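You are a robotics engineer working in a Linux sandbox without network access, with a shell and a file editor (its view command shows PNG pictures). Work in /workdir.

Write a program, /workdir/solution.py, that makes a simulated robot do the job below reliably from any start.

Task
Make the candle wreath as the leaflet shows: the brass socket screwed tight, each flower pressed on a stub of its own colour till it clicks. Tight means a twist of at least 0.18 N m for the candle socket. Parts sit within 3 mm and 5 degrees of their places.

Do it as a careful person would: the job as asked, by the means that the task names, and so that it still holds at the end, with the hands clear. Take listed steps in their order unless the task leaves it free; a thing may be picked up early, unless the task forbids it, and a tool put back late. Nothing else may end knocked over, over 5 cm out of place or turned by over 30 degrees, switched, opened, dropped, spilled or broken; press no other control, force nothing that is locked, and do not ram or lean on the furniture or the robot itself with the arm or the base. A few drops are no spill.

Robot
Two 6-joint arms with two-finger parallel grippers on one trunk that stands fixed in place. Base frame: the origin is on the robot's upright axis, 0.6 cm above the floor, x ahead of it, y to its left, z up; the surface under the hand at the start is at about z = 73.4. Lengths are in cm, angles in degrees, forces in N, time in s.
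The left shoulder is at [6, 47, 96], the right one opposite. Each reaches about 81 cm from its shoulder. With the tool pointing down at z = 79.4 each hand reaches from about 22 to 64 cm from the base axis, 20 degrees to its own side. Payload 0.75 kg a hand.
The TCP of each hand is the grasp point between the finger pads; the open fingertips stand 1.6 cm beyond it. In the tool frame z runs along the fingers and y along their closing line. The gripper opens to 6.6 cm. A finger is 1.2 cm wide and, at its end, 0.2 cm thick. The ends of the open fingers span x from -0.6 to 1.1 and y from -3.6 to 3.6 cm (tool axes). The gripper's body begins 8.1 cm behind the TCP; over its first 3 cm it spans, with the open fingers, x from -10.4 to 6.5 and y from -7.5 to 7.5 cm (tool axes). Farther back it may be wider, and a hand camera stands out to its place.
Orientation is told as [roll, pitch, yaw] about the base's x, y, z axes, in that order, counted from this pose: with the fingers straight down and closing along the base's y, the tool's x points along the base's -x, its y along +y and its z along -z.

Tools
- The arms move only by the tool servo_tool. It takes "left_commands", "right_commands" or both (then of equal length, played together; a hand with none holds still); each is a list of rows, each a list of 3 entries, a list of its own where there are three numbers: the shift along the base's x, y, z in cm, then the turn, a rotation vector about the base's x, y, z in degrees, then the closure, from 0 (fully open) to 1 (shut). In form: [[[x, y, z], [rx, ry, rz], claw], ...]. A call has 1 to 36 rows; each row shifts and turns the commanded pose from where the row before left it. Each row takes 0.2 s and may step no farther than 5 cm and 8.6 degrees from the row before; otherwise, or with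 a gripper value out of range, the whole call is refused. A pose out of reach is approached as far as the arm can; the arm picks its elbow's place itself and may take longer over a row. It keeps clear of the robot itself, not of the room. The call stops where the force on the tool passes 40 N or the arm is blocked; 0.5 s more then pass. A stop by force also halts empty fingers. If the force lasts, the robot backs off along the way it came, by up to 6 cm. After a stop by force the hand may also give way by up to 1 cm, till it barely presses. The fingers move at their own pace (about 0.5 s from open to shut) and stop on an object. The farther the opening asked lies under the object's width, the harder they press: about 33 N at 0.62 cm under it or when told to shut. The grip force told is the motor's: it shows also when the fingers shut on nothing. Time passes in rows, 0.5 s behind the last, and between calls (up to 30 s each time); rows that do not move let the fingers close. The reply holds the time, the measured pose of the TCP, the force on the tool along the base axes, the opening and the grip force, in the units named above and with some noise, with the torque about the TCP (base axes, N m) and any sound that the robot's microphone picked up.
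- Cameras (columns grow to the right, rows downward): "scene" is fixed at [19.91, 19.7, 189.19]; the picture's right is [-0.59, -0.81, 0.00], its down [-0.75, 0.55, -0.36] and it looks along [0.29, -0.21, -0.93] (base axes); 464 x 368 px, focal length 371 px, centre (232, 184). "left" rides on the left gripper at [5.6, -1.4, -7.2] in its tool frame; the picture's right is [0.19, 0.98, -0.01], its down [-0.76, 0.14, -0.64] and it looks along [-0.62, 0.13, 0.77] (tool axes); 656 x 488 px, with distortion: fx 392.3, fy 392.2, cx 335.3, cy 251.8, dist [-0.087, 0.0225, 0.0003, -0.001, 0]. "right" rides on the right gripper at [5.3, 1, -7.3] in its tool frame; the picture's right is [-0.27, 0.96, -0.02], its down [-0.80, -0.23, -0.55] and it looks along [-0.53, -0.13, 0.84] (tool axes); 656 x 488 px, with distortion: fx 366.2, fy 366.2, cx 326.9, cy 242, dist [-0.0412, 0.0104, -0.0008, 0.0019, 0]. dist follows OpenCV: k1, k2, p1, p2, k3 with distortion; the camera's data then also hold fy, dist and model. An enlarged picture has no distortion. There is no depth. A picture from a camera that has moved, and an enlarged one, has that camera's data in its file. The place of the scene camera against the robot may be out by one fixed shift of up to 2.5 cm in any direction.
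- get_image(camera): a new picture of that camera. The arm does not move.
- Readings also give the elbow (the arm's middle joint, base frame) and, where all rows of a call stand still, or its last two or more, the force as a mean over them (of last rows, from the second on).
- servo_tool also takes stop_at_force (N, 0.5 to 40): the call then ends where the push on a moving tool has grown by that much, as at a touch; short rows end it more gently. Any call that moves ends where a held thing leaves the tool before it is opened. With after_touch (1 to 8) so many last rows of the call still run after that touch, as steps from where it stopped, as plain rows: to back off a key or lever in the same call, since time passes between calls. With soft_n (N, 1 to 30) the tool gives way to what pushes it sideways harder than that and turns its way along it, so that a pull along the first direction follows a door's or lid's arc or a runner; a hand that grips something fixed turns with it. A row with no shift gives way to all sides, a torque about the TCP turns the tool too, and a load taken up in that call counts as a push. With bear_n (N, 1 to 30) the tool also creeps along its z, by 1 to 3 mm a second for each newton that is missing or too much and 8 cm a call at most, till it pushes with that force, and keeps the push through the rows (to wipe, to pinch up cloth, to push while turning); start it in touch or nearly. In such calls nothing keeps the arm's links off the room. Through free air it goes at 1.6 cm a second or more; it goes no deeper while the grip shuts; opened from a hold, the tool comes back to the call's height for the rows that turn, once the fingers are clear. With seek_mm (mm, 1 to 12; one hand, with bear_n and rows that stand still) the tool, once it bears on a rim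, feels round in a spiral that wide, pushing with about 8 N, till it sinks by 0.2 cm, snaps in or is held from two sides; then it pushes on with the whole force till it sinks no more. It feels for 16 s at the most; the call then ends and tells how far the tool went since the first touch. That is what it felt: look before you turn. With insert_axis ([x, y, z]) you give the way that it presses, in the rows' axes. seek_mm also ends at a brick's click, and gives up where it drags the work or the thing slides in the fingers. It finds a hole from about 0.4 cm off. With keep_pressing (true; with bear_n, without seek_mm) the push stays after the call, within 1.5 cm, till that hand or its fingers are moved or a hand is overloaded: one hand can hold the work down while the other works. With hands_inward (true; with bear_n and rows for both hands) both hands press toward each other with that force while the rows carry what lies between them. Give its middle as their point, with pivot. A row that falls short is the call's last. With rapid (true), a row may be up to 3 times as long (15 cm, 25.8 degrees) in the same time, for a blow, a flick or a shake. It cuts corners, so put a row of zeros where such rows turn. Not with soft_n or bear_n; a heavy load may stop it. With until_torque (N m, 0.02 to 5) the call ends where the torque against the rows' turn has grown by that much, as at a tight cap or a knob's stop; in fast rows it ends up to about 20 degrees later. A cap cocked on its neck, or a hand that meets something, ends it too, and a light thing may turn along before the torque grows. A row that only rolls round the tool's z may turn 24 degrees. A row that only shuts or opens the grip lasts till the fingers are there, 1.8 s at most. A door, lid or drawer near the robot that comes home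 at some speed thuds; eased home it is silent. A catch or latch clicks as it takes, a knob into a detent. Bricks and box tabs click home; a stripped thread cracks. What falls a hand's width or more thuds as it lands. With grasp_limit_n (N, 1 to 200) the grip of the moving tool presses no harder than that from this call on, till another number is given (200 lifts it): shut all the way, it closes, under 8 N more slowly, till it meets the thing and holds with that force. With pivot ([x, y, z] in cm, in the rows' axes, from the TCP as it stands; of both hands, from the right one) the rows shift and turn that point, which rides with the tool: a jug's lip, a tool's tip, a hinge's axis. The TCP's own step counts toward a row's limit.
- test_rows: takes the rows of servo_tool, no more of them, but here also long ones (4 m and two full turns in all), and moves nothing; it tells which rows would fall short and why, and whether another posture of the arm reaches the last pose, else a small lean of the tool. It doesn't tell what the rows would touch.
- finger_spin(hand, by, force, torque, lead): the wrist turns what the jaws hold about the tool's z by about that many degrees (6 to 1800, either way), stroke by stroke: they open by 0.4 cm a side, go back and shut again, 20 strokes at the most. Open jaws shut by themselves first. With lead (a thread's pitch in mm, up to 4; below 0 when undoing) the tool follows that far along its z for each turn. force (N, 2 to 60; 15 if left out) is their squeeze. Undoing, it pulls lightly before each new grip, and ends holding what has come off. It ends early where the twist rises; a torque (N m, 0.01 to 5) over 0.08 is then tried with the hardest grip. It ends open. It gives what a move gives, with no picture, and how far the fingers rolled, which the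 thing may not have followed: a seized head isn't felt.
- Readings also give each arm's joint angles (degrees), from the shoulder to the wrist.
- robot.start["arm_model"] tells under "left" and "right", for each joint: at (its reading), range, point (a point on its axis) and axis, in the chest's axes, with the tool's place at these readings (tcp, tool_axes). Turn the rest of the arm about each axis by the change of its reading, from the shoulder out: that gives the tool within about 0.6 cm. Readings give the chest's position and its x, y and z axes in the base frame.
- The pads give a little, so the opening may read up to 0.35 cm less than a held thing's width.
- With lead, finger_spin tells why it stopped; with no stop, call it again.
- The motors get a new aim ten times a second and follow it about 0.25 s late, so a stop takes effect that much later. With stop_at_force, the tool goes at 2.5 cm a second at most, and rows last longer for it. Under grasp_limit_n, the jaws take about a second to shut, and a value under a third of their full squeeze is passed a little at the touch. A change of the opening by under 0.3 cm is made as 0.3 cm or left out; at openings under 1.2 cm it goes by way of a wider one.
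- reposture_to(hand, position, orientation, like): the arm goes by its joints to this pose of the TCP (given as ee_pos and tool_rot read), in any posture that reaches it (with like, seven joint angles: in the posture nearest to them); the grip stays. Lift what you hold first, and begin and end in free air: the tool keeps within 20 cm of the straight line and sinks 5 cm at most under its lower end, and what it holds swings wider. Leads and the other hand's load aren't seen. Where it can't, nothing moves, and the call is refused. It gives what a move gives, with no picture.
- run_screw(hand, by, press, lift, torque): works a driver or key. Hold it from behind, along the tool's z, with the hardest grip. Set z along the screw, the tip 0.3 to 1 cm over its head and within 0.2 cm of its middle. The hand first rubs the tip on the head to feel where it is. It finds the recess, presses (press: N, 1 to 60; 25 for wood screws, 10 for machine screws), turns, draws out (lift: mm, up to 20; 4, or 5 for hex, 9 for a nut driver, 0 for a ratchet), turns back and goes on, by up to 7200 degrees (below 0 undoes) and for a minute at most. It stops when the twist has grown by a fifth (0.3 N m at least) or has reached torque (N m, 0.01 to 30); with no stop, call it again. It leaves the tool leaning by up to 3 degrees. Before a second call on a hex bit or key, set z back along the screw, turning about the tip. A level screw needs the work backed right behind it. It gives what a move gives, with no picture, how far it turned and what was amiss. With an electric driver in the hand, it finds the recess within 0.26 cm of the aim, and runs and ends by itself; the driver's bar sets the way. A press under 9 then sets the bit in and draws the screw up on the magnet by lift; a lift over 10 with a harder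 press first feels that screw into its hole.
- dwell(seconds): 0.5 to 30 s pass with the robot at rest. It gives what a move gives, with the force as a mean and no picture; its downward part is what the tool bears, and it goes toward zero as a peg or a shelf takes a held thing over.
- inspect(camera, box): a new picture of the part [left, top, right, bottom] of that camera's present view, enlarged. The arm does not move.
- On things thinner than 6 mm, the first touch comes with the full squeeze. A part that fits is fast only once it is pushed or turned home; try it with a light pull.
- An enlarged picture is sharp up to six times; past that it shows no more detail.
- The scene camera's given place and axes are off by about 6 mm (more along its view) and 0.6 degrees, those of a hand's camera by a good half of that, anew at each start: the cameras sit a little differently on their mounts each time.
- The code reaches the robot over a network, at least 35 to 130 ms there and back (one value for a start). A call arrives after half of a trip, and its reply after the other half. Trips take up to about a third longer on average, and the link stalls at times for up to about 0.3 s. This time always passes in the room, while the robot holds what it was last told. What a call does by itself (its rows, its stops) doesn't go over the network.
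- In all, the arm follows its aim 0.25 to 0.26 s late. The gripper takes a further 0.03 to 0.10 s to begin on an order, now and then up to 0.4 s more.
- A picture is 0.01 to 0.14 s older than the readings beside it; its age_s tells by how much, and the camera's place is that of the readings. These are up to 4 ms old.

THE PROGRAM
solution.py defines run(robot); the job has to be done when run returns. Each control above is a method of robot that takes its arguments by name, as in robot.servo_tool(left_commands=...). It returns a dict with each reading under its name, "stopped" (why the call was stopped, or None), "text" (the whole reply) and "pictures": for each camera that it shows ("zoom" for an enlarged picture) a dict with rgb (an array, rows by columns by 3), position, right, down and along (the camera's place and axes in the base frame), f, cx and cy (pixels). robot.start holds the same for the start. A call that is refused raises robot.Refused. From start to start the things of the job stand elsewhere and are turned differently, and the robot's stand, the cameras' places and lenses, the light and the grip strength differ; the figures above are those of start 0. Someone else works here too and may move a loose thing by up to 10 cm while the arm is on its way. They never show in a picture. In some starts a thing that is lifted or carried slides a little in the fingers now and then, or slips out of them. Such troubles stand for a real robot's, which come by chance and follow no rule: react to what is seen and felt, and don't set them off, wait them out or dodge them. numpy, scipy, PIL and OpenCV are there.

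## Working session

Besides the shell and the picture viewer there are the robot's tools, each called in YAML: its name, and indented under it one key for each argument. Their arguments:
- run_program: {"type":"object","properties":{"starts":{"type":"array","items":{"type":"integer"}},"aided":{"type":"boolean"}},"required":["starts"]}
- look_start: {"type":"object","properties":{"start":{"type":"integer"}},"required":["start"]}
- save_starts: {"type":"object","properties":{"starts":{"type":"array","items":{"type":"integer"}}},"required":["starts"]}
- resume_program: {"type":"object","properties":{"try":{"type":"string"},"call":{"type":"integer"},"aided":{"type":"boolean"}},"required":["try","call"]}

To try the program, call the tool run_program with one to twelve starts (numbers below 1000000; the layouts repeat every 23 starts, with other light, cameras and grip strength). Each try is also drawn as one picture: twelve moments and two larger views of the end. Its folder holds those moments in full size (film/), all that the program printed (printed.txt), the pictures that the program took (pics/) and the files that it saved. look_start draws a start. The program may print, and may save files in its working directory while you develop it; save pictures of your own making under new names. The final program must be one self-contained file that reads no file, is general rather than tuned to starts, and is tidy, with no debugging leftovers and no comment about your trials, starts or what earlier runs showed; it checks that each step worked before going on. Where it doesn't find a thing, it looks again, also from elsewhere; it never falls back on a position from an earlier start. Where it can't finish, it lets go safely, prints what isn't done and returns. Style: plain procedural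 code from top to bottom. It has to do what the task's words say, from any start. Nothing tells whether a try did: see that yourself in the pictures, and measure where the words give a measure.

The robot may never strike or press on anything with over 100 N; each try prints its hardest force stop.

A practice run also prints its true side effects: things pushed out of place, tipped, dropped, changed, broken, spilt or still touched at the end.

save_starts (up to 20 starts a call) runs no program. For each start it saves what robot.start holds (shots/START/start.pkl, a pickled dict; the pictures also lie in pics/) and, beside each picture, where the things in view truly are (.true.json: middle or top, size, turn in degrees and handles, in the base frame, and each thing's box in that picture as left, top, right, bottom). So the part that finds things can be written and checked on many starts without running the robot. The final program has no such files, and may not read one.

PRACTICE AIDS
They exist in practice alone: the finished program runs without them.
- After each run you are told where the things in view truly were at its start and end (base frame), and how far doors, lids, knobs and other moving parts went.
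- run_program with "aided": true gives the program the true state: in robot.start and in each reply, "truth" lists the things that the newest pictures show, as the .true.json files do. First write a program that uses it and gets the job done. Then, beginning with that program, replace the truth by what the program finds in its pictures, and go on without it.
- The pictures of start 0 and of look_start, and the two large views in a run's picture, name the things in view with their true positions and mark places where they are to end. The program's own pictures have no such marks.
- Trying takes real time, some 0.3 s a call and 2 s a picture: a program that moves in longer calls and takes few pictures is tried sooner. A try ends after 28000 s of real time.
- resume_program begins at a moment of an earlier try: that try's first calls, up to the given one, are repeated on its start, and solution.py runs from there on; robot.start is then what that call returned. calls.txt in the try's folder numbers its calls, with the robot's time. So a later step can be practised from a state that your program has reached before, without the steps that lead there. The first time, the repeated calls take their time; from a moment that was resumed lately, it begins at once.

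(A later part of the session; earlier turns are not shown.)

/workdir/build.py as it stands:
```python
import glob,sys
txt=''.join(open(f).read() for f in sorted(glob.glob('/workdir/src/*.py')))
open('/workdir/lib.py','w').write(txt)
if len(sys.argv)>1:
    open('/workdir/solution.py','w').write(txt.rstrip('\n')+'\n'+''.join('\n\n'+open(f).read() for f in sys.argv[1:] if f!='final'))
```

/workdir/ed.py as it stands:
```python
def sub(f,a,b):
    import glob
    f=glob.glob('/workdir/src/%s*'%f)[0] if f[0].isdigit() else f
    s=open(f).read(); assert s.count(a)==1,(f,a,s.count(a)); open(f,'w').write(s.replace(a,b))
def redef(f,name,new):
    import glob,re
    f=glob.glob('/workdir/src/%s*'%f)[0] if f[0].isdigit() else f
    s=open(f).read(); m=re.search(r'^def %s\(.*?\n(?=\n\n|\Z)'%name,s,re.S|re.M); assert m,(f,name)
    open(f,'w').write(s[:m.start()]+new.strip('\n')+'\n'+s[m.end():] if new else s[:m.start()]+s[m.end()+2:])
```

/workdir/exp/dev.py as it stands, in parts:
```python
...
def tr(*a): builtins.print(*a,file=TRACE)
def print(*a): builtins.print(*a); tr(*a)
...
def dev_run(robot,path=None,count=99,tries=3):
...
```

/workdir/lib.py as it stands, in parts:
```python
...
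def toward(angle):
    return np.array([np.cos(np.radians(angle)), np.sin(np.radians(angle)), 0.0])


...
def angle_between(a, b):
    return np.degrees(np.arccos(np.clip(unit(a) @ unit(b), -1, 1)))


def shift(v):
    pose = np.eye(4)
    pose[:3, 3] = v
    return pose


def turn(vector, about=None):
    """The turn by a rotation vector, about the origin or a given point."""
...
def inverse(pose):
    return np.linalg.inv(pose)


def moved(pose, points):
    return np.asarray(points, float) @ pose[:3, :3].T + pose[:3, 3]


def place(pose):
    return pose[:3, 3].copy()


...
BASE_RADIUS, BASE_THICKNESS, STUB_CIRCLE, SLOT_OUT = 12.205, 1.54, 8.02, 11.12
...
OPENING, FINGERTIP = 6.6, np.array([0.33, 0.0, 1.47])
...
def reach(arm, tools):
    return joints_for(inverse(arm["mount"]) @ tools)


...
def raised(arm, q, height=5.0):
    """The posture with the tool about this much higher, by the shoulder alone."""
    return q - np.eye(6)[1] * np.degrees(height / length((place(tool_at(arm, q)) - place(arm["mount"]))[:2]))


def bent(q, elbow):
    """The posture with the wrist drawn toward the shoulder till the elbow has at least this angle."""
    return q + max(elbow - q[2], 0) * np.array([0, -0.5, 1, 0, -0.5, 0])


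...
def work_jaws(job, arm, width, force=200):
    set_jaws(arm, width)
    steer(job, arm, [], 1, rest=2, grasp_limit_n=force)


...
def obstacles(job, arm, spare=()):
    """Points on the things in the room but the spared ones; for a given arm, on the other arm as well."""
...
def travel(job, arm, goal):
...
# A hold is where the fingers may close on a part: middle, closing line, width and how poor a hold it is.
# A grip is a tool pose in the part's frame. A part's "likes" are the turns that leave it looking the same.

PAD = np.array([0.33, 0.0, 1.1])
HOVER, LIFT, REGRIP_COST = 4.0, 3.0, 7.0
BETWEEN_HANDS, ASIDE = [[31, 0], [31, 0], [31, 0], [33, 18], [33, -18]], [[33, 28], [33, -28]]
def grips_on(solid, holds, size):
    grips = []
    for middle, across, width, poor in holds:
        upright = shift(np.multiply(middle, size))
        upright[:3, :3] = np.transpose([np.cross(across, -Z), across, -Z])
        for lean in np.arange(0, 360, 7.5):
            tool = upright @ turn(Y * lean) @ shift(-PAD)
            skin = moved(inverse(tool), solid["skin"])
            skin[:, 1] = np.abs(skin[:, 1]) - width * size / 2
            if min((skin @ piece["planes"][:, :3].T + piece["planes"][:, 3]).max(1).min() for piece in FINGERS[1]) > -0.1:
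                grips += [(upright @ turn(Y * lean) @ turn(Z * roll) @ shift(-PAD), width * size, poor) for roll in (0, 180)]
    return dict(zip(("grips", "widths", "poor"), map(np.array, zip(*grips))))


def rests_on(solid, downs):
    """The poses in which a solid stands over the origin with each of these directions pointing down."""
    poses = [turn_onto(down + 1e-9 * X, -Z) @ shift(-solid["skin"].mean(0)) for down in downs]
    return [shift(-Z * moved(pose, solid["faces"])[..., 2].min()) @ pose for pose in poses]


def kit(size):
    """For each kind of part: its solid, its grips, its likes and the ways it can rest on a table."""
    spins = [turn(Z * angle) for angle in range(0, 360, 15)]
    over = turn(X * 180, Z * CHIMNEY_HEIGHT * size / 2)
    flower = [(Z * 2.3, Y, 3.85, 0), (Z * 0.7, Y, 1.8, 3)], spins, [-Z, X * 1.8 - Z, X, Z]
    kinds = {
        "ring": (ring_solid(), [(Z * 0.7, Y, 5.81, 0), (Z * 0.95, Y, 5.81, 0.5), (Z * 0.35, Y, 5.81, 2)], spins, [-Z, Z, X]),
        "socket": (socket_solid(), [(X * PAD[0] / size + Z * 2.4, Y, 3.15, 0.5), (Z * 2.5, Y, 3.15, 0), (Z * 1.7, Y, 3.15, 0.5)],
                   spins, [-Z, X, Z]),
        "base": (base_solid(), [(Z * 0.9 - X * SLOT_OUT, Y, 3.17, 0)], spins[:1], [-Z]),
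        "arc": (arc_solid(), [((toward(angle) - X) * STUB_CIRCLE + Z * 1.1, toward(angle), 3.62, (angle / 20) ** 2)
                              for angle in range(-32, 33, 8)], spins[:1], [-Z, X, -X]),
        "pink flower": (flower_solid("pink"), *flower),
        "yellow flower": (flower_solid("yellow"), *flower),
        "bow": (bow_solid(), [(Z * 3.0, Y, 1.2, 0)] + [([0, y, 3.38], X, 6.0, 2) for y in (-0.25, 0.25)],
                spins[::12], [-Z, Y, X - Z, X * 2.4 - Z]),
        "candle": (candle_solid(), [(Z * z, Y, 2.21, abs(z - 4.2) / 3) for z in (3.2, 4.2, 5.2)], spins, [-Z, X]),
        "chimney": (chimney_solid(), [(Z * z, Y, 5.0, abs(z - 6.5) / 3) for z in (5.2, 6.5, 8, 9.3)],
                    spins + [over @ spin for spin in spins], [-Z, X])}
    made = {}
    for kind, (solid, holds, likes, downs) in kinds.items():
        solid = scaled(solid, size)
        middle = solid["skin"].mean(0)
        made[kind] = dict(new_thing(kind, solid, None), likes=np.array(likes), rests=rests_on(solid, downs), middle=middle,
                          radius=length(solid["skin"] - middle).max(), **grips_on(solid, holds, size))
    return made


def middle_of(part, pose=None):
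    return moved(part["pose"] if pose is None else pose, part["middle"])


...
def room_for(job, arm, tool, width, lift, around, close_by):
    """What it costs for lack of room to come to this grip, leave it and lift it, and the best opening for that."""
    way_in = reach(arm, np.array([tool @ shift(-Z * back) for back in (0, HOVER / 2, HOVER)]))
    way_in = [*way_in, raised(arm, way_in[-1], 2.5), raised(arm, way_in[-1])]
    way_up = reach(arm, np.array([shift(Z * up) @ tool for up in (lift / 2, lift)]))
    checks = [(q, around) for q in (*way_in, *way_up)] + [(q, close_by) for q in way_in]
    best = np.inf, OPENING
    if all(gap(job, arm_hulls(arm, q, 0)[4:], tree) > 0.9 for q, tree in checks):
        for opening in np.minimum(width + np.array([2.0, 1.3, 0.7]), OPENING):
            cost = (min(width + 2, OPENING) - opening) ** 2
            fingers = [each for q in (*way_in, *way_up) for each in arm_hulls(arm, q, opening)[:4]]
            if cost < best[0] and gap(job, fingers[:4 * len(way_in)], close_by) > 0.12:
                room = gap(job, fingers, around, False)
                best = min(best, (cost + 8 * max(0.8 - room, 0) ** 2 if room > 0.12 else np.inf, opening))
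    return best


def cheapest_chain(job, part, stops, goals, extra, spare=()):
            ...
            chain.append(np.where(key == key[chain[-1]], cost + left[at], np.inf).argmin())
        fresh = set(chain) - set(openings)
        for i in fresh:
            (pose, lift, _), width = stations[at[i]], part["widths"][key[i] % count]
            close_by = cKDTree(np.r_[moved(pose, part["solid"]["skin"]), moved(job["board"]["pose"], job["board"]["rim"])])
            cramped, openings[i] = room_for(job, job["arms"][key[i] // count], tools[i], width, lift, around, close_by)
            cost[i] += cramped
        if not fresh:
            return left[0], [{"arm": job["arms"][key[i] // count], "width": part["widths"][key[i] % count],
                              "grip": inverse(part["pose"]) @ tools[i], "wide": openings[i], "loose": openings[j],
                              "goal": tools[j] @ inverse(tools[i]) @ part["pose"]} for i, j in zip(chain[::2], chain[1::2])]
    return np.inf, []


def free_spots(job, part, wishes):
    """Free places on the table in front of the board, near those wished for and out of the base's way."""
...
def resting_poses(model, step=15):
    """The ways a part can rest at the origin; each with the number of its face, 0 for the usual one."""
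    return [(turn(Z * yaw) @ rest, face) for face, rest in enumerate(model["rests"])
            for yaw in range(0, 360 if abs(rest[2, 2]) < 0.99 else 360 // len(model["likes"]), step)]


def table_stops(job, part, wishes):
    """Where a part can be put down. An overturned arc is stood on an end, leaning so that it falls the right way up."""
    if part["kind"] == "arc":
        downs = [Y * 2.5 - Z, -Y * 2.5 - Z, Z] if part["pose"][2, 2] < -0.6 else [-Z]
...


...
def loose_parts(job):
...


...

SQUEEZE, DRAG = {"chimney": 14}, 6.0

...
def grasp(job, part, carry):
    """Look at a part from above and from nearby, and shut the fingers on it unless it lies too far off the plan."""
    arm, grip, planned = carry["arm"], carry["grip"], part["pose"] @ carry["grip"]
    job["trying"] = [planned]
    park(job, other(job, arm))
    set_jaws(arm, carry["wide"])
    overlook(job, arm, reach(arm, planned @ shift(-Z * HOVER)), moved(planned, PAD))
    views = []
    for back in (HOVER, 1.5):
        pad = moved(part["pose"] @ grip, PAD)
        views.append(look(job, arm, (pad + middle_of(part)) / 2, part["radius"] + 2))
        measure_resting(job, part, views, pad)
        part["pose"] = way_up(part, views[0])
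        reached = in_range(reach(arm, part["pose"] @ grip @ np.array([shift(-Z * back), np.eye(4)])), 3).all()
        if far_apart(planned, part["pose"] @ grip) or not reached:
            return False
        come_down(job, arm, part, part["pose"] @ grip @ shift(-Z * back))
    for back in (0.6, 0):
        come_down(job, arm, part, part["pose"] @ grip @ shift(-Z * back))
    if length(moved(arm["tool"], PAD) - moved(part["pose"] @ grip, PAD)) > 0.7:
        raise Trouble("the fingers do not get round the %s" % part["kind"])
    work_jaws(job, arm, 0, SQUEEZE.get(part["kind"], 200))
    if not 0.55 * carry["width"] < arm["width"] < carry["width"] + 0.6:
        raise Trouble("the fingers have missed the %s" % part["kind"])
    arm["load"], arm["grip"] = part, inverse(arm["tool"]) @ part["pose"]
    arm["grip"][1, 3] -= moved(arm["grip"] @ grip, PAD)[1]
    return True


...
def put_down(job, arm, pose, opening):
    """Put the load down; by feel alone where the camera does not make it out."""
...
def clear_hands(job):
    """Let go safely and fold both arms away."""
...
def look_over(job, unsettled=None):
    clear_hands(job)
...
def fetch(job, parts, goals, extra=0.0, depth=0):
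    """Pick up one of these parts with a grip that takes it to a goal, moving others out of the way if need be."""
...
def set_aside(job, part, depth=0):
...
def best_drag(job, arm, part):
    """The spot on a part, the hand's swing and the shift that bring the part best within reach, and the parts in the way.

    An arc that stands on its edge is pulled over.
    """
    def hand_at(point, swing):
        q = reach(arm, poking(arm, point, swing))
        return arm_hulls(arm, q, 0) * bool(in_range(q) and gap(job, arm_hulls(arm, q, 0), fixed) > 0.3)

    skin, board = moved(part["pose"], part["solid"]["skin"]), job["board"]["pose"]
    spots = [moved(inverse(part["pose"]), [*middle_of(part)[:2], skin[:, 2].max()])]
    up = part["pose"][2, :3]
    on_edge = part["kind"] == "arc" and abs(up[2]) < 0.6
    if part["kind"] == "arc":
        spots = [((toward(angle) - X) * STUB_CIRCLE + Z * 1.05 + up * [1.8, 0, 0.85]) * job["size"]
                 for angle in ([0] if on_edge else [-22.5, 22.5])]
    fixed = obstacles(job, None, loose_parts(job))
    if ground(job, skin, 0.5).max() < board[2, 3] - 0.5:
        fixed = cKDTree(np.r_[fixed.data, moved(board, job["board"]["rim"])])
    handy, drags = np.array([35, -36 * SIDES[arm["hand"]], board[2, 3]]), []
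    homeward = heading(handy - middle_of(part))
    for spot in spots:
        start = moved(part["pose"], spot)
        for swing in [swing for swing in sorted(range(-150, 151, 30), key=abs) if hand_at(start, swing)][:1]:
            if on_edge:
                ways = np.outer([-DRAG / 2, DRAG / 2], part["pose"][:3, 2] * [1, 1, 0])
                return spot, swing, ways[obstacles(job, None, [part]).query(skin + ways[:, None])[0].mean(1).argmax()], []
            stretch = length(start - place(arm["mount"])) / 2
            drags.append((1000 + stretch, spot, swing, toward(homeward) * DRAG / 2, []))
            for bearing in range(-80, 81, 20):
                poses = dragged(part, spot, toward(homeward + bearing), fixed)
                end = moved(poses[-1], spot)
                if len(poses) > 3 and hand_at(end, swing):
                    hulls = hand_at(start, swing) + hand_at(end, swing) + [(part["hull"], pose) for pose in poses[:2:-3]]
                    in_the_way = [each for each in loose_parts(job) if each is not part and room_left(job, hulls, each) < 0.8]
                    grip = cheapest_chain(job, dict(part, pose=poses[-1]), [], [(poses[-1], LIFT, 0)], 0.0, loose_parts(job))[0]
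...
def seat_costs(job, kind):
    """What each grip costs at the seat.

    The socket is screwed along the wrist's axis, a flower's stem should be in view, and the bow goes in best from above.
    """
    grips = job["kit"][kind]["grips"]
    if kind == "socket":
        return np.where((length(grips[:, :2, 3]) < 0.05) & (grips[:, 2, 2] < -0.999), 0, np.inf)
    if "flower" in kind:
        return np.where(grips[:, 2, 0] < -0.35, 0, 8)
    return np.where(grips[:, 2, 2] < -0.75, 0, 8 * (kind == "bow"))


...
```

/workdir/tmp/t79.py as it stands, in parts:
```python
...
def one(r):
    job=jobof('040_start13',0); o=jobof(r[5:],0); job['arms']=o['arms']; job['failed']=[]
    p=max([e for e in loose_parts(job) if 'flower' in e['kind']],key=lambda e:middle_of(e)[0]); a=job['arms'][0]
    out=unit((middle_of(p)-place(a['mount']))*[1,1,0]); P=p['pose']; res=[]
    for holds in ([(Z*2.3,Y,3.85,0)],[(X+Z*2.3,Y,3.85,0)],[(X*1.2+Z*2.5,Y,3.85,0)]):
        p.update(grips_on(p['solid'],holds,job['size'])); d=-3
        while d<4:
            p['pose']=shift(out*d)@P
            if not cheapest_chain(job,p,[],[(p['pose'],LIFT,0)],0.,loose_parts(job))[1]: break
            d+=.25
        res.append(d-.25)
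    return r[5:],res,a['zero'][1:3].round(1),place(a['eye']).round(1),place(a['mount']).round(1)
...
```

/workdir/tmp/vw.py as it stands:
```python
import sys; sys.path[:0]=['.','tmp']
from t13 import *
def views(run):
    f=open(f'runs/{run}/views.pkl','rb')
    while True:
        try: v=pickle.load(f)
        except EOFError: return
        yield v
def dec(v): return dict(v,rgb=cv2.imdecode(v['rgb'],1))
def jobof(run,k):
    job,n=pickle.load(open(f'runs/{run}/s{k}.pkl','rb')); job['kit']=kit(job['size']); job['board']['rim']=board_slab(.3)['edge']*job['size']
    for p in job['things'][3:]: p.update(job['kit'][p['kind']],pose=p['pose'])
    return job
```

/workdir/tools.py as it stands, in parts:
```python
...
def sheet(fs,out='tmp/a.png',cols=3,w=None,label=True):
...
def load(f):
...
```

View /workdir/tmp/a.png

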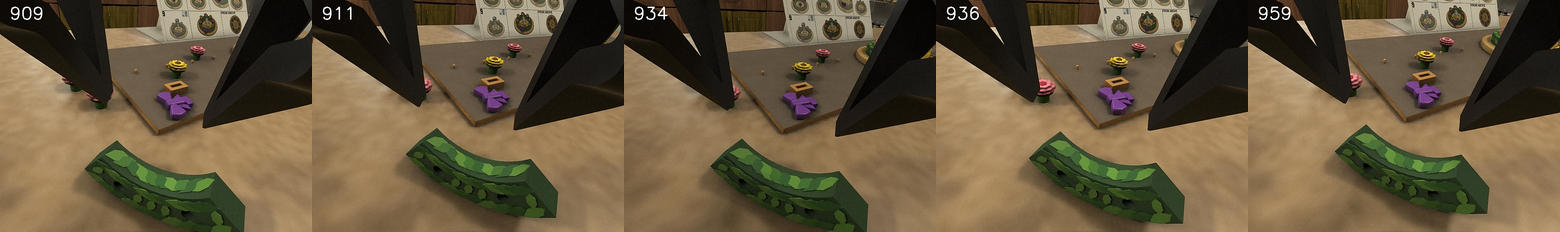

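```bash
cd /workdir && python3 - <<'E'
import sys; sys.path.insert(0,'.')
from ed import *
sub('70','''    skin, board = moved(part["pose"], part["solid"]["skin"]), job["board"]["pose"]
    spots = [moved(inverse(part["pose"]), [*middle_of(part)[:2], skin[:, 2].max()])]
    up = part["pose"][2, :3]
    on_edge = part["kind"] == "arc" and abs(up[2]) < 0.6
    if part["kind"] == "arc":
        spots = [((toward(angle) - X) * STUB_CIRCLE + Z * 1.05 + up * [1.8, 0, 0.85]) * job["size"]
                 for angle in ([0] if on_edge else [-22.5, 22.5])]
''','''    skin, board, up = moved(part["pose"], part["solid"]["skin"]), job["board"]["pose"], part["pose"][2, 2]
    spots = [moved(inverse(part["pose"]), [*middle_of(part)[:2], skin[:, 2].max()])]
    on_edge = part["kind"] == "arc" and abs(up) < 0.6
    if on_edge:
        ways = np.outer([-DRAG, DRAG], part["pose"][:3, 2] * [1, 1, 0])
        across = ways[obstacles(job, None, [part]).query(skin + ways[:, None] / 2)[0].mean(1).argmax()]
        spots = [moved(inverse(part["pose"]), [*middle_of(part)[:2], skin[:, 2].min() + 3.2] - across / 2)]
    elif part["kind"] == "arc":
        spots = [((toward(angle) - X) * STUB_CIRCLE + Z * (1.05 + 0.85 * up)) * job["size"] for angle in (-22.5, 22.5)]
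''')
sub('70','''                ways = np.outer([-DRAG / 2, DRAG / 2], part["pose"][:3, 2] * [1, 1, 0])
                return spot, swing, ways[obstacles(job, None, [part]).query(skin + ways[:, None])[0].mean(1).argmax()], []
''','''                return spot, swing, across, []
''')
sub('70','is pulled over','is pushed over')
sub('60','''    flower = [(Z * 2.3, Y, 3.85, 0), (Z * 0.7, Y, 1.8, 3)], spins''','''    flower = [(Z * 2.3, Y, 3.85, 0), (Z * 0.7, Y, 1.8, 3), (X * 1.1 + Z * 2.35, Y, 3.6, MAKESHIFT)], spins''')
sub('60','HOVER, LIFT, REGRIP_COST = 4.0, 3.0, 7.0','HOVER, LIFT, REGRIP_COST, MAKESHIFT = 4.0, 3.0, 7.0, 8.0')
sub('60','''np.minimum(width + np.array([2.0, 1.3, 0.7]), OPENING):
            cost = (min(width + 2, OPENING) - opening) ** 2''','''np.minimum([max(width + 2, 5), width + 2, width + 1.3, width + 0.7], OPENING):
            cost = max(min(width + 2, OPENING) - opening, 0) ** 2''')
sub('80','''        return np.where(grips[:, 2, 0] < -0.35, 0, 8)''','''        return np.where(grips[:, 2, 0] < -0.35, 0, 8) + np.where(job["kit"][kind]["poor"] < MAKESHIFT, 0, np.inf)''')
sub('80',"a flower's stem should be in view, and the bow goes in best from above.","a flower needs a firm hold that leaves its stem in view,\n    and the bow goes in best from above.")
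E
cat > exp/far.py <<'E'
_prepare=prepare
def prepare(job):
    steps=_prepare(job)
    fl=sorted([p for p in loose_parts(job) if 'flower' in p['kind']],key=lambda p:-middle_of(p)[0])
    for p in fl[:4]:
        k=p['poor']==MAKESHIFT; p.update({a:p[a][k] for a in('grips','widths','poor')})
        try: set_aside(job,p)
        except Trouble as e: print('far',e); look_over(job)
        p.update(job['kit'][p['kind']],pose=p['pose'])
    for kind,downs in ((fl[0]['kind'],[Z]),('arc',[X]),('arc',[-X])):
        try:
            parts=[p for p in loose_parts(job) if p['kind']==kind and p['pose'][2,2]>.9]; m=dict(parts[0],rests=rests_on(parts[0]['solid'],downs))
            goals=[(shift(s)@P,LIFT,0) for s in free_spots(job,m,ASIDE) for P,_ in resting_poses(m)]
            tr('SCRAMBLE',kind)
            if kind=='arc': break
            c=fetch(job,parts,goals); put_down(job,c['arm'],c['goal'],c['loose'])
        except Trouble as e: print('scramble',e)
        clear_hands(job); job['things']=job['things'][:3]; look_over(job)
    print(' '.join('%s%d'%(p['kind'][:2],angle_between(p['pose'][:3,2],Z)) for p in loose_parts(job) if p['pose'][2,2]<.8))
    for p in [p for p in loose_parts(job) if 'flower' in p['kind'] and p['pose'][2,2]<.8]:
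        m=dict(p,rests=p['rests'][:1])
        try: c=fetch(job,[p],table_stops(job,m,ASIDE)); put_down(job,c['arm'],c['goal'],c['loose'])
        except Trouble as e: print('back',e); look_over(job)
    return []
LIMIT=5000
def run(robot): dev_run(robot,tries=5)
E
python3 build.py exp/dev.py exp/trace.py exp/far.py
```

```text
(no output)
```

run_program:
  starts: [105,128,151]

```text
start 105: the program ran to its end; ended at 898 s after 455 calls; force stops 2, the hardest at 43 N; side effects: none; picture: runs/044_start105/film.png
truly, at the start (base frame, cm): leafy arc middle [71.4, 40.5, 76.9], turned -63.0 degrees; leafy arc middle [65.6, 15.5, 76.9], turned -50.0 degrees; leafy arc middle [63.6, -16.7, 76.9], turned -119.0 degrees; leafy arc middle [64.8, -41.6, 76.9], turned 89.0 degrees; brass drip ring middle [42.5, 17.2, 76.2], turned -97.0 degrees; battery candle middle [40.9, -4.0, 78.6], turned 67.0 degrees; clear chimney middle [46.1, -32.3, 80.8], turned 4.0 degrees; purple bow middle [52.4, 31.5, 78.1], turned -166.0 degrees; pink silk flower middle [77.4, 28.5, 76.3], turned 86.0 degrees; yellow silk flower middle [40.3, -16.4, 76.3], turned 57.0 degrees; pink silk flower middle [49.0, -21.0, 77.4], turned -94.0 degrees; yellow silk flower middle [65.6, 28.6, 77.4], turned 113.0 degrees; yellow silk flower middle [42.6, -25.4, 77.4], turned -170.0 degrees; pink silk flower middle [54.2, 20.4, 77.4], turned -56.0 degrees; yellow silk flower middle [46.4, -43.3, 76.3], turned -97.0 degrees; wreath base middle [57.0, -0.2, 78.2], turned -93.0 degrees
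truly, at the end (base frame, cm): leafy arc middle [71.4, 40.5, 76.9], turned -63.0 degrees; leafy arc middle [65.6, 15.5, 76.9], turned -50.0 degrees; leafy arc middle [63.6, -16.7, 76.9], turned -119.0 degrees; leafy arc middle [64.8, -41.6, 76.9], turned 89.0 degrees; brass drip ring middle [42.5, 17.2, 76.2], turned -97.0 degrees; battery candle middle [40.9, -4.0, 78.6], turned 67.0 degrees; clear chimney middle [46.1, -32.3, 80.8], turned 4.0 degrees; purple bow middle [52.4, 31.5, 78.1], turned -166.0 degrees; pink silk flower middle [32.7, -28.4, 76.3], turned 28.0 degrees; yellow silk flower middle [40.3, -16.4, 76.3], turned 57.0 degrees; pink silk flower middle [29.1, 19.2, 76.3], turned 89.0 degrees; yellow silk flower middle [28.7, 38.7, 76.3], turned 174.0 degrees; pink silk flower middle [39.0, 25.8, 76.3], turned -159.0 degrees; yellow silk flower middle [42.6, -25.4, 77.4], turned -170.0 degrees; pink silk flower middle [42.2, 51.1, 76.3], turned 23.0 degrees; yellow silk flower middle [46.4, -43.3, 76.3], turned -97.0 degrees
far the yellow flower is not where it was
pi180 pi60 ye60 pi60 pi90

1260s cpu 446 mem 375

start 128: the program ran to its end; ended at 847 s after 498 calls; force stops 1, the hardest at 40 N; side effects: wreath flower0 on the floor; picture: runs/044_start128/film.png
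truly, at the start (base frame, cm): leafy arc middle [71.4, 40.5, 76.9], turned -63.0 degrees; leafy arc middle [65.6, 15.5, 76.9], turned -50.0 degrees; leafy arc middle [63.6, -16.7, 76.9], turned -119.0 degrees; leafy arc middle [64.8, -41.6, 76.9], turned 89.0 degrees; brass drip ring middle [42.5, 17.2, 76.2], turned -97.0 degrees; battery candle middle [40.9, -4.0, 78.6], turned 67.0 degrees; clear chimney middle [46.1, -32.3, 80.8], turned 4.0 degrees; purple bow middle [52.4, 31.5, 78.1], turned -166.0 degrees; pink silk flower middle [77.4, 28.5, 76.3], turned 86.0 degrees; yellow silk flower middle [40.3, -16.4, 76.3], turned 57.0 degrees; pink silk flower middle [49.0, -21.0, 77.4], turned -94.0 degrees; yellow silk flower middle [65.6, 28.6, 77.4], turned 113.0 degrees; pink silk flower middle [55.7, 43.0, 76.3], turned -173.0 degrees; yellow silk flower middle [42.6, -25.4, 77.4], turned -170.0 degrees; pink silk flower middle [54.2, 20.4, 77.4], turned -56.0 degrees; yellow silk flower middle [46.4, -43.3, 76.3], turned -97.0 degrees
truly, at the end (base frame, cm): leafy arc middle [71.4, 40.5, 76.9], turned -63.0 degrees; leafy arc middle [65.6, 15.5, 76.9], turned -50.0 degrees; leafy arc middle [63.6, -16.7, 76.9], turned -119.0 degrees; leafy arc middle [64.8, -41.6, 76.9], turned 89.0 degrees; brass drip ring middle [42.5, 17.2, 76.2], turned -97.0 degrees; battery candle middle [40.9, -4.0, 78.6], turned 67.0 degrees; clear chimney middle [46.1, -32.3, 80.8], turned 4.0 degrees; purple bow middle [52.4, 31.5, 78.1], turned -166.0 degrees; pink silk flower middle [95.3, 10.1, 2.3], turned -101.0 degrees; yellow silk flower middle [40.3, -16.4, 76.3], turned 57.0 degrees; pink silk flower middle [33.0, -28.4, 76.3], turned -53.0 degrees; yellow silk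 flower middle [33.2, 27.7, 76.3], turned 167.0 degrees; pink silk flower middle [27.9, 20.1, 76.3], turned 168.0 degrees; yellow silk flower middle [42.6, -25.4, 77.4], turned -170.0 degrees; pink silk flower middle [28.9, 36.8, 76.3], turned -134.0 degrees; yellow silk flower middle [46.4, -43.3, 76.3], turned -97.0 degrees
far the fingers have missed the pink flower
pi180 pi60 pi60

995s cpu 223 mem 346

start 151: the program ran to its end; ended at 1110 s after 588 calls; force stops 0; side effects: none; picture: runs/044_start151/film.png
truly, at the start (base frame, cm): leafy arc middle [71.4, 40.5, 76.9], turned -63.0 degrees; leafy arc middle [65.6, 15.5, 76.9], turned -50.0 degrees; leafy arc middle [63.6, -16.7, 76.9], turned -119.0 degrees; leafy arc middle [64.8, -41.6, 76.9], turned 89.0 degrees; brass drip ring middle [42.5, 17.2, 76.2], turned -97.0 degrees; battery candle middle [40.9, -4.0, 78.6], turned 67.0 degrees; clear chimney middle [46.1, -32.3, 80.8], turned 4.0 degrees; purple bow middle [52.4, 31.5, 78.1], turned -166.0 degrees; pink silk flower middle [77.4, 28.5, 76.3], turned 86.0 degrees; yellow silk flower middle [40.3, -16.4, 76.3], turned 57.0 degrees; pink silk flower middle [49.0, -21.0, 77.4], turned -94.0 degrees; yellow silk flower middle [65.6, 28.6, 77.4], turned 113.0 degrees; pink silk flower middle [55.7, 43.0, 76.3], turned -173.0 degrees; yellow silk flower middle [42.6, -25.4, 77.4], turned -170.0 degrees; pink silk flower middle [54.2, 20.4, 77.4], turned -56.0 degrees; yellow silk flower middle [46.4, -43.3, 76.3], turned -97.0 degrees
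truly, at the end (base frame, cm): leafy arc middle [71.4, 40.5, 76.9], turned -63.0 degrees; leafy arc middle [65.5, 15.5, 76.9], turned -50.0 degrees; leafy arc middle [63.6, -16.7, 76.9], turned -119.0 degrees; leafy arc middle [64.8, -41.6, 76.9], turned 89.0 degrees; brass drip ring middle [42.5, 17.2, 76.2], turned -97.0 degrees; battery candle middle [40.9, -4.0, 78.6], turned 67.0 degrees; clear chimney middle [46.1, -32.3, 80.8], turned 4.0 degrees; purple bow middle [52.4, 31.5, 78.1], turned -166.0 degrees; pink silk flower middle [36.3, 36.7, 76.3], turned -5.0 degrees; yellow silk flower middle [40.3, -16.4, 76.3], turned 57.0 degrees; pink silk flower middle [32.9, -28.4, 76.3], turned -155.0 degrees; yellow silk flower middle [73.1, 21.2, 76.5], turned 92.0 degrees; pink silk flower middle [26.1, 35.0, 76.3], turned -109.0 degrees; yellow silk flower middle [42.6, -25.4, 77.4], turned -170.0 degrees; pink silk flower middle [26.4, 21.6, 76.3], turned -69.0 degrees; yellow silk flower middle [46.4, -43.3, 76.3], turned -97.0 degrees
far the fingers have missed the yellow flower
pi180 pi60 pi60 ye60
back the yellow flower cannot be brought into a fit grip

1497s cpu 524 mem 358
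```

```bash
cd /workdir; for s in 105 128 151; do echo == $s; awk '/SCRAMBLE/{exit} {print}' runs/044_start$s/trace.txt | grep -B1 -E "jaws|far " | grep -v "^--\|open_hand" | tr -s ' ' | cut -c1-90 | grep -B1 -E "jaws [0-3]|far" | grep -v "^--"; done; grep -n -B4 -A2 "stopped" runs/044_start105/trace.txt runs/044_start128/trace.txt -h | tr -s ' ' | cut -c1-170
```

```text
== 105
 move z79.24 [-0.01 0.05 -0. ] [-0.2 -0.1 -0.1] [-11.3 3.8 0.8]
 jaws 2.65 tw before -0.03
 move z78.03 [ 0.07 -0.11 0.02] [-0.1 0.1 0.1] [-15. 4.4 2.6]
 jaws 2.64 tw before 0.04
 fit[8] yellow flower [-0.05 0.25 -0.03 0.03 0.02 -0. ] [0.12] at [-26.58 27.21 -2.41] til
far the yellow flower is not where it was
 move z78.73 [-0.14 0.04 -0.08] [0.2 0.4 0.1] [-8.3 0.3 2.2]
 jaws 2.54 tw before 0.06
 move z79.16 [0.05 0.07 0.06] [ 0.2 -0. 0.3] [ 2.1 -0.9 2.2]
 jaws 2.67 tw before -0.05
== 128
 move z79.29 [-0.04 -0.08 -0.05] [ 0.1 0.1 -0.4] [-11.2 3.7 1.7]
 jaws 2.62 tw before 0.02
 #94 heard: thud, thud
 jaws 0.0 tw before -0.08
far the fingers have missed the pink flower
 jaws 0.0 tw before 0.07
 move z78.23 [-0.04 0.05 -0.03] [ 0. 0.1 -0.2] [ 0.5 -1.6 2.3]
 jaws 2.51 tw before -0.08
 move z78.78 [ 0.03 -0.08 0.03] [ 0. -0. 0.1] [ 1.6 -0.4 1.1]
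 jaws 2.43 tw before 0.04
 move z79.27 [ 0.04 -0.08 0.04] [-0.1 -0.2 0.1] [ 2.5 -1. 3.2]
 jaws 2.62 tw before 0.02
== 151
 move z78.09 [ 0.01 0.01 -0.02] [0.1 0.1 0. ] [-6.1 1.9 3.3]
 jaws 2.61 tw before -0.1
 move z79.38 [-0.07 0.01 -0.1 ] [-0.1 0.2 0.1] [-9.8 3.2 2.1]
 jaws 0.0 tw before -0.01
far the fingers have missed the yellow flower
 jaws 0.0 tw before -0.02
 move z78.73 [0.08 0.09 0.08] [-0. -0.1 0.1] [2.4 0.7 2.5]
 jaws 2.55 tw before 0.02
 move z79.31 [ 0.11 0.33 -0.1 ] [-0. -0. 0.] [1.2 0. 2.7]
 jaws 2.73 tw before 0.01
297- q [ -2. 21. 125. -22. 69. 162.] lean 39 w 2.69 None
298- fit[49] pink flower [ 0.02 0. -0.03 0.15 6.7 -0.01] [0.64] at [-30.67 37.43 0.82] tilt 0.6 w [2.69]
299- fit[50] pink flower [ 0. 0. 0. 0.02 0.02 -0.01] [0.64] at [-30.67 37.43 0.82] tilt 0.6 w [2.69]
300- move z79.20 [ 0.14 -0.03 0.75] [-0.7 0.2 1. ] [-0.9 3.7 34.5]
301: #381 stopped in row 3 (left hand): the force on the tool passed its limit at 40 N (the readings are from after the stop); the commanded pose is now the measured one
302- move z78.60 [ 0.15 -0.12 1.32] [-0.7 0.2 1.2] [1.4 1.1 6.4]
303- move z78.25 [ 0.02 -0.21 0.64] [-0.6 0.5 0.6] [-2.1 0.5 30.8]
304: #383 stopped in row 2 (left hand): the force on the tool passed its limit at 43 N (the readings are from after the stop); the commanded pose is now the measured one
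305- move* z78.00 [ 0.01 -0.24 0.99] [-0.4 0.7 1. ] [ 1. 1.5 10.1]
306- #383 open_hand left
--
105- fit[17] pink flower [-0.04 0. 0.05 0.76 -0.36 0.03] [0.38] at [-28.22 35.23 1.37] tilt 2.0 w [2.62]
106- fit[18] pink flower [-0.01 0. 0.01 0.18 -0.12 0.01] [0.39] at [-28.21 35.22 1.37] tilt 2.2 w [2.62]
107- move z79.24 [ 0.59 -0.24 0.24] [-0.5 -1.1 0. ] [ 2.6 0.1 24.9]
108- move z78.64 [ 0.66 -0.28 0.51] [-0.5 -1.3 -0.2] [ 2.3 -1.3 28.2]
109: #191 stopped in row 3 (left hand): the force on the tool passed its limit at 40 N (the readings are from after the stop); the commanded pose is now the measured one
110- move z78.29 [ 0.76 -0.36 0.78] [-0.7 -1.6 -0.3] [ 1.5 -0.4 5.9]
111- move* z78.04 [ 0.87 -0.32 0.76] [-0.8 -1.7 -0.2] [-1.8 1.7 40. ]
```

```bash
cd /workdir && sed -n 96,104p runs/044_start128/trace.txt | tr -s ' ' | cut -c1-150; python3 pic.py 044_start105 5 376:380; cp tmp/a.png tmp/b.png; python3 pic.py 044_start128 5 84:90,185:189; python3 -c "
from tools import *
sheet(['tmp/b.png','tmp/a.png'],cols=1,label=False,w=1000)"; sed -n 1,62p src/45_room.py
```

```text
 move z79.27 [ 0.04 -0.08 0.04] [-0.1 -0.2 0.1] [ 2.5 -1. 3.2]
 jaws 2.62 tw before 0.02
 q [-29. 56. 51. 1. 80. 3.] lean 7 w 2.62 True
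 move z82.27 [-0.17 0.1 -0.39] [-0. 0.1 -0.1] [ 8.1 -4.9 -2.4]
 fit[16] pink flower [ 0.1 -0.02 -0.17 0.21 4.63 0.04] [0.47] at [-4.29 20.54 1.43] tilt 4.8 w [2.62]
 fit[17] pink flower [-0. 0. 0. -0.28 0.16 -0.01] [0.47] at [-4.28 20.55 1.43] tilt 4.9 w [2.62]
 #186 put_down left
 #186 bring_over left
 q [-23. 3. 138. 1. 39. 7.] lean 1 w 2.62 None
# ---------------------------------------------------------------- keeping clear and looking

STAND = np.concatenate([grid([min(18.2 + s, 18.2)], np.arange(-68, 69)) + Z * min(83.5 - s, 83.5) for s in range(-9, 8)])


def ground(job, points, inset=0.0):
    """The height of the table, the board or the base under each point."""
    size = job["size"]
    on_board = np.all(np.abs(moved(inverse(job["board"]["pose"]), points)[..., :2]) < BOARD_HALF * size - inset, axis=-1)
    on_base = length((points - place(job["base"]["pose"]))[..., :2]) < BASE_RADIUS * size - inset
    return job["board"]["pose"][2, 3] + size * np.where(on_base, BASE_THICKNESS, (on_board - 1.0) * BOARD_THICKNESS)


def obstacles(job, arm, spare=()):
    """Points on the things in the room but the spared ones; for a given arm, on the other arm as well."""
    things = [thing for thing in job["things"] if not any(thing is each for each in (*spare, arm and arm["load"]))]
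    clouds = [moved(thing["pose"], thing["solid"]["skin"]) for thing in things] + [job["clutter"], STAND]
    if arm:
        mate = other(job, arm)
        for piece, pose in (each for q in (mate["q"], *mate["booked"]) for each in arm_hulls(mate, q, mate["width"])):
            a, b = piece["faces"].reshape(-1, 3), np.roll(piece["faces"], 1, axis=1).reshape(-1, 3)
            clouds.append(moved(pose, np.linspace(a, b, 6).reshape(-1, 3)))
    return cKDTree(np.concatenate(clouds))


def gap(job, hulls, tree, with_ground=True):
    """The least distance of convex pieces from the obstacles and the ground, up to 3 cm."""
    least = 3.0
    for piece, pose in hulls:
        corners = moved(pose, piece["corners"])
        middle = corners.mean(0)
        near = tree.data[tree.query_ball_point(middle, length(corners - middle).max() + least)]
        if len(near):
            planes = piece["planes"] @ inverse(pose)
            least = min(least, (near @ planes[:, :3].T + planes[:, 3]).max(1).min())
        if with_ground and corners[:, 2].min() < job["base"]["pose"][2, 3] + least:
            least = min(least, (corners[:, 2] - ground(job, corners)).min())
    return least


def clearance(job, arm, q, tree):
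    hulls = arm_hulls(arm, q, max(arm["width"], OPENING * (1 - arm["claw"])))
    if arm["load"]:
        hulls.append((arm["load"]["hull"], tool_at(arm, q) @ arm["grip"]))
    return gap(job, hulls, tree)


def detours(start, goal):
    """Ways through joint space: straight, with the arm raised ever more, and then by way of other postures."""
    yield [start, goal]
    lifts = [np.array([0, -rise, fold * rise, 0, 0, 0]) for rise in (3, 6, 10, 15, 22, 34, 50) for fold in (0, 0.6)]
    for lift in lifts:
        yield [start, start + lift, goal + lift, goal]
    chance = np.random.default_rng(0)
    for _ in range(60):
        one, two = chance.choice(lifts[:10], 2)
        between = (start + goal) / 2 + chance.uniform([-20, -50, -20, -40, -40, -60], [20, -10, 30, 40, 20, 60])
        yield [start, start + one, between, goal + two, goal]


def route(job, arm, goal):
    """A way to the goal that keeps well clear of everything, except where it begins and ends."""
```

View /workdir/tmp/a.png

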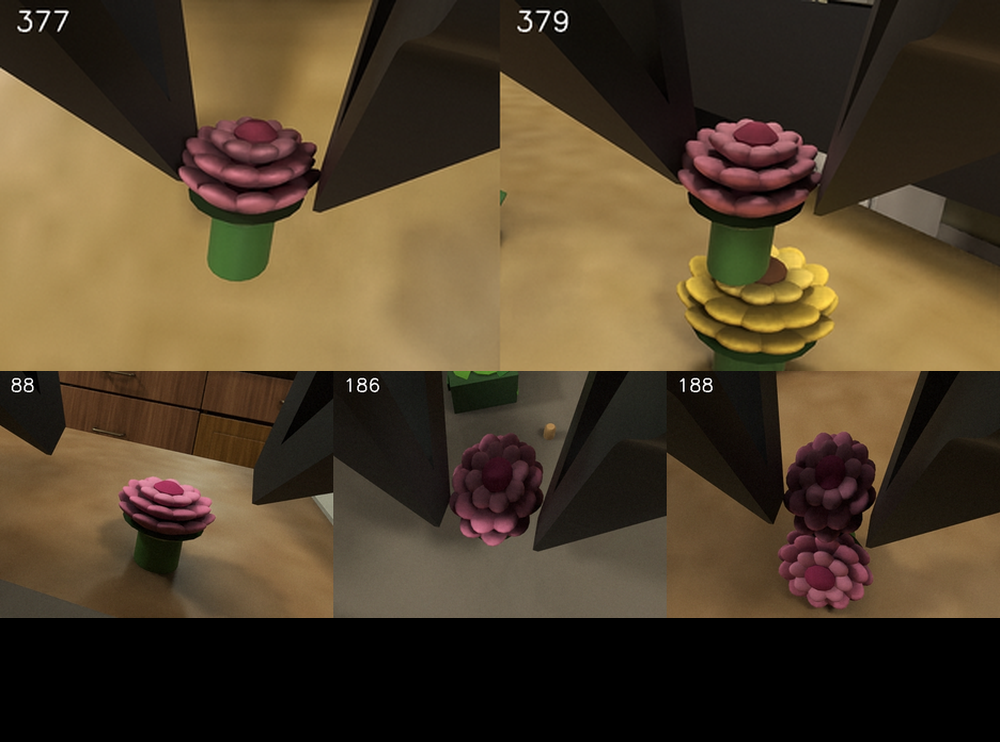

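```bash
cd /workdir && python3 - <<'E'
import sys; sys.path.insert(0,'.')
from ed import *
sub('60','for lean in np.arange(0, 360, 7.5):','for lean in np.arange(0, 360, 7.5) if poor < MAKESHIFT else range(-60, -40, 2):')
E
python3 build.py; sed -i 's/for holds in .*/for holds in ([(Z*2.3,Y,3.85,8)],[(-X*.5+Z*2.3,Y,3.85,8)],[(-X*.4+Z*2.4,Y,3.85,8)]):/; s/d=-3/d=-1/; s/d+=.25/d+=.1/; s/res.append(d-.25)/res.append(round(d-.1,1))/' tmp/t79.py; python3 tmp/t79.py
```

```text
037_start28 [-0.0, 0.4, 0.5] [-0.  -0.1] [ 4.5 -1.4 -7. ] [ 6.  47.1 96. ]
037_start30 [-0.2, 0.3, 0.4] [-0.1 -0.1] [ 5.  -1.5 -6.8] [ 6.  46.8 96. ]
037_start46 [-0.2, 0.3, 0.2] [0.1 0. ] [ 5.4 -1.4 -7. ] [ 5.9 46.7 96. ]
037_start47 [-0.0, 0.5, 0.4] [ 0.1 -0.3] [ 5.  -1.8 -7.3] [ 6.  46.8 96. ]
037_start48 [-0.2, 0.3, 0.2] [-0.   0.2] [ 5.4 -1.5 -7.6] [ 6.  47.2 96. ]
037_start49 [0.3, 0.8, 0.7] [-0.3 -0.2] [ 5.3 -1.5 -7.5] [ 6.  46.7 95.9]
037_start56 [0.1, 0.5, 0.6] [ 0.2 -0.4] [ 5.8 -2.2 -8. ] [ 6.  46.9 96. ]
037_start57 [-0.1, 0.4, 0.3] [ 0.5 -0.4] [ 4.8 -1.4 -6.9] [ 5.9 46.7 96. ]
040_start12 [-0.0, 0.4, 0.5] [0.1 0.1] [ 5.  -1.3 -7.4] [ 6.  46.8 96. ]
040_start13 [0.3, 0.7, 0.7] [-0.2 -0.3] [ 4.3 -1.4 -7.1] [ 6.  47.  95.9]
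040_start14 [-0.1, 0.4, 0.7] [-0.2 -0.5] [ 4.7 -2.  -6.5] [ 6.  47.1 96. ]
040_start15 [-0.1, 0.3, 0.3] [ 0.2 -0.3] [ 4.9 -2.3 -6.6] [ 6.2 47.1 96.1]
040_start16 [0.2, 0.7, 0.6] [ 0.3 -1.1] [ 4.8 -1.2 -7.5] [ 6.  47.1 95.9]
040_start17 [0.1, 0.5, 0.5] [ 0.1 -0.4] [ 4.1 -1.2 -6.6] [ 6.  47.2 96. ]
040_start18 [-0.0, 0.5, 0.6] [-0.  -0.2] [ 5.  -1.7 -7.3] [ 5.9 46.7 95.9]
040_start19 [-0.0, 0.4, 0.4] [-0.   0.4] [ 4.8 -1.2 -7. ] [ 6.  46.9 96. ]
040_start20 [-0.2, 0.3, 0.3] [-0.3  0.2] [ 6.  -1.5 -7.4] [ 6.1 47.2 96. ]
040_start21 [-0.2, 0.3, 0.2] [0.1 0.1] [ 5.4 -1.  -6.9] [ 6. 47. 96.]
040_start22 [-0.2, 0.3, 0.4] [0.3 0. ] [ 5.1 -0.9 -7.4] [ 6. 47. 96.]
```

```bash
cd /workdir && python3 -c "
import pickle
s=pickle.load(open('shots/1002/start.pkl','rb'))['arm_model']['left']
print([j['range'] for j in s['joints']] if 'joints' in s else s.keys())"; grep -h -A1 "jaws [1-3]" runs/044*/trace.txt runs/040*/trace.txt | grep " q " | tr -d '[]' | awk '$3>=67' | tr -s ' ' | head -20; grep -n "JOINTS_HIGH" src/*.py | cut -c1-80; grep -h -B7 -m1 "jaws [1-3]" runs/044_start151/trace.txt | tr -s ' ';  grep -h -B9 -m1 "thud" runs/044_start128/trace.txt | tr -s ' '
```

```text
dict_keys(['at', 'range', 'point', 'axis', 'slides', 'tcp', 'tool_axes'])
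 q -59. 67. 46. -59. 41. 84. lean 53 w 2.66 True
 q -10. 68. 40. -27. 31. 37. lean 45 w 2.61 True
 q -10. 67. 45. -44. 22. 54. lean 52 w 2.63 True
 q 31. 67. 36. -22. 69. -112. lean 22 w 3.47 True
 q -16. 67. 43. -23. 26. 31. lean 46 w 2.77 True
 q -28. 68. 39. 32. 47. -55. lean 38 w 3.29 True
 q -1. 68. 41. 38. 55. 105. lean 37 w 3.25 True
 q -11. 67. 37. -21. 67. 68. lean 22 w 3.30 True
 q 15. 67. 38. 1. 52. 10. lean 24 w 3.33 True
 q -22. 68. 39. 26. 43. 138. lean 38 w 1.09 True
 q -17. 68. 40. 40. 64. -87. lean 37 w 3.37 True
 q 30. 68. 37. -31. 67. 82. lean 30 w 3.33 True
 q -16. 67. 44. -15. 34. 24. lean 38 w 2.71 True
 q -9. 71. 31. 24. 57. 140. lean 31 w 3.42 True
 q -57. 67. 39. -3. 37. 4. lean 38 w 2.74 True
src/40_arms.py:8:JOINTS_LOW, JOINTS_HIGH = np.array([-120, -50, 24, -140, 16, -1
src/40_arms.py:60:    return np.all((q >= JOINTS_LOW - slack) & (q <= JOINTS_HIG
src/40_arms.py:136:        aim = np.minimum(np.maximum(aim, JOINTS_LOW - 6), JOI
src/45_room.py:67:            path[1:-1] = [np.clip(bent(q, 42), JOINTS_LOW + 4,
src/45_room.py:78:        for q in (np.clip(bent(raised(arm, arm["read"]), 65), 
 #64 grasp pink flower left wide 5.4
 fit[0] pink flower [-0.12 0.01 0.04 -0.16 -0.05 -0. ] [0.78] at [18.82 29.74 -2.39] tilt 0.2 w []
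 move z80.93 [0.22 0.06 0.14] [ 0.2 -0. 0.2] [2.9 0.3 3. ]
 fit[1] pink flower [ 0.02 -0.01 -0.02 0.01 0.03 -0. ] [0.78 0.79] at [18.84 29.73 -2.41] tilt 0.1 w []
 move z79.15 [-0.17 -0.23 -0.32] [ 0.3 0.1 -0.1] [-14.2 2.4 2.8]
 move z78.51 [-0.09 -0.1 -0.16] [-0.1 0.3 -0.3] [-13.7 2.3 4. ]
 move z78.09 [ 0.01 0.01 -0.02] [0.1 0.1 0. ] [-6.1 1.9 3.3]
 jaws 2.61 tw before -0.1
 #83 open_hand left
 jaws 5.63 tw before -0.01
 #86 grasp pink flower left wide 5.4
 fit[4] pink flower [-0. -0. 0. -0.05 0.03 -0. ] [0.76] at [18.85 29.69 -2.43] tilt 0.1 w []
 move z80.93 [-0.05 -0.22 -0.04] [ 0.2 -0.2 0.1] [-0.2 0. -3.4]
 fit[5] pink flower [ 0.02 -0.01 -0. -0.07 -0.03 0. ] [0.75 0.77] at [18.88 29.68 -2.43] tilt 0.1 w []
 move z79.16 [-0.02 -0.12 -0.09] [-0. -0. -0.2] [-13. 4.3 3.4]
 move z78.52 [ 0.02 0.02 -0. ] [-0. -0.1 -0.1] [-15.5 5.2 3.7]
 move z78.10 [-0. 0.03 -0.08] [-0.1 -0. 0. ] [-13.6 4.4 2.9]
 #94 heard: thud, thud
```

```bash
cd /workdir && python3 -c "
import pickle
s=pickle.load(open('shots/1002/start.pkl','rb'))['arm_model']['left']
print(s['range'],s['at'])"; sed -n 62,106p src/45_room.py
```

```text
[[-175.0, 175.0], [-104.0, 70.0], [0.0, 0.0], [2.0, 178.0], [-175.0, 175.0], [-105.0, 126.0], [-175.0, 175.0]] [-35.26, 1.82, 0.0, 90.07, -0.02, 89.7, -35.18]
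    """A way to the goal that keeps well clear of everything, except where it begins and ends."""
    tree = obstacles(job, arm)
    first, last = clearance(job, arm, arm["q"], tree), clearance(job, arm, goal, tree)
    for margin, growth in ((2.0, 0.2), (1.0, 0.05), (0.2, 0.0)):
        for path in detours(arm["q"], goal):
            path[1:-1] = [np.clip(bent(q, 42), JOINTS_LOW + 4, JOINTS_HIGH) for q in path[1:-1]]
            steps = np.concatenate([np.linspace(a, b, int(np.abs((b - a) * [1, 1, 0.8, 0.4, 0.4, 0.2]).max() / 1.5) + 2)[1:]
                                    for a, b in zip(path, path[1:])])
            if all(clearance(job, arm, q, tree) >= min(margin, first - 0.2 + growth * k, last - 0.4 + growth * (len(steps) - k))
                   for k, q in enumerate(steps)):
                return path[1:]
    raise Trouble("no free way for the %s arm" % arm["hand"])


def travel(job, arm, goal):
    for _ in range(3):
        for q in (np.clip(bent(raised(arm, arm["read"]), 65), JOINTS_LOW + 10, JOINTS_HIGH - 10), parked(arm)):
            if overstretched(job, arm):
                reposture(job, arm, q)
        if glide(job, arm, route(job, arm, goal), 3.0 if arm["load"] else 7.0, rest=2) and not overstretched(job, arm):
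            return
    raise Trouble("the %s arm is held up" % arm["hand"])


def at_work(arm):
    return np.abs(arm["q"] - parked(arm)).max() > 8


def park(job, arm):
    if at_work(arm):
        travel(job, arm, parked(arm))


def camera_view(job, arm):
    """What a hand's camera (or, with no arm, the scene camera) would see, without a new picture."""
    return dict(arm["lens"], pose=arm["tool"] @ arm["eye"]) if arm else job["scene"]


def picture(job, arm, box):
    taken = job["robot"].inspect(camera=arm["hand"] if arm else "scene", box=[int(edge) for edge in box])
    listen(job, taken)
    hulls = [each for limb in job["arms"] for each in arm_hulls(limb, limb["q"], limb["width"])[:4 if limb is arm else None]]
    screens = np.concatenate([moved(pose, piece["faces"]) for piece, pose in hulls])
    return dict(as_view(taken["pictures"]["zoom"]), pose=camera_view(job, arm)["pose"], screens=screens)
```

```bash
cd /workdir && python3 - <<'E'
import sys; sys.path.insert(0,'.')
from ed import *
sub('60','for lean in np.arange(0, 360, 7.5) if poor < MAKESHIFT else range(-60, -40, 2):','for lean in np.arange(0, 360, 7.5):')
sub('60','(X * 1.1 + Z * 2.35, Y, 3.6, MAKESHIFT)','(X * 0.75 + Z * 2.3, Y, 3.85, MAKESHIFT)')
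sub('60','''"width": part["widths"][key[i] % count],
''','''"width": part["widths"][key[i] % count],
                              "makeshift": part["poor"][key[i] % count] == MAKESHIFT,
''')
sub('70','work_jaws(job, arm, 0, SQUEEZE.get(part["kind"], 200))','work_jaws(job, arm, 0, GENTLY if carry["makeshift"] else SQUEEZE.get(part["kind"], 200))')
sub('70','SQUEEZE, DRAG = {"chimney": 14}, 6.0','SQUEEZE, GENTLY, DRAG = {"chimney": 14}, 7, 6.0')
sub('60','''# A grip is a tool pose''','''# A makeshift one, short of a flower's middle, only serves to fetch it from the very edge of the arm's reach.
# A grip is a tool pose''')
E
python3 build.py; sed -i 's/for holds in .*/for holds in ([(X*.75+Z*2.3,Y,3.85,8)],):/' tmp/t79.py; python3 tmp/t79.py | cut -d' ' -f2 | tr '\n' ' '
cat > exp/far.py <<'E'
_prepare=prepare
def prepare(job):
    steps=_prepare(job)
    try:
        for n in range(14):
            p=max([p for p in loose_parts(job) if 'flower' in p['kind']],key=lambda p:middle_of(p)[0])
            if n==0: P=p['pose']
            k=p['poor']==MAKESHIFT; p.update({a:p[a][k] for a in('grips','widths','poor')})
            c=fetch(job,[p],[(P,LIFT,0)]); a=c['arm']
            if n%4==0: travel(job,a,raised(a,bent(a['q'],70),10)); 
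            put_down(job,a,turn(Z*(n%3-1)*2,place(P))@c['goal'],c['loose'])
    except Trouble as e: print('far',n,e)
    return []
LIMIT=5000
def run(robot): dev_run(robot,tries=5)
E
python3 build.py exp/dev.py exp/trace.py exp/far.py
```

```text
[0.7] [0.4] [0.3] [0.8] [0.6] [0.5] [0.4] [0.7] [0.7] [0.8] [0.4] [0.4] [0.7] [0.6] [0.8] [0.7] [0.4] [0.3] [0.6] 
```

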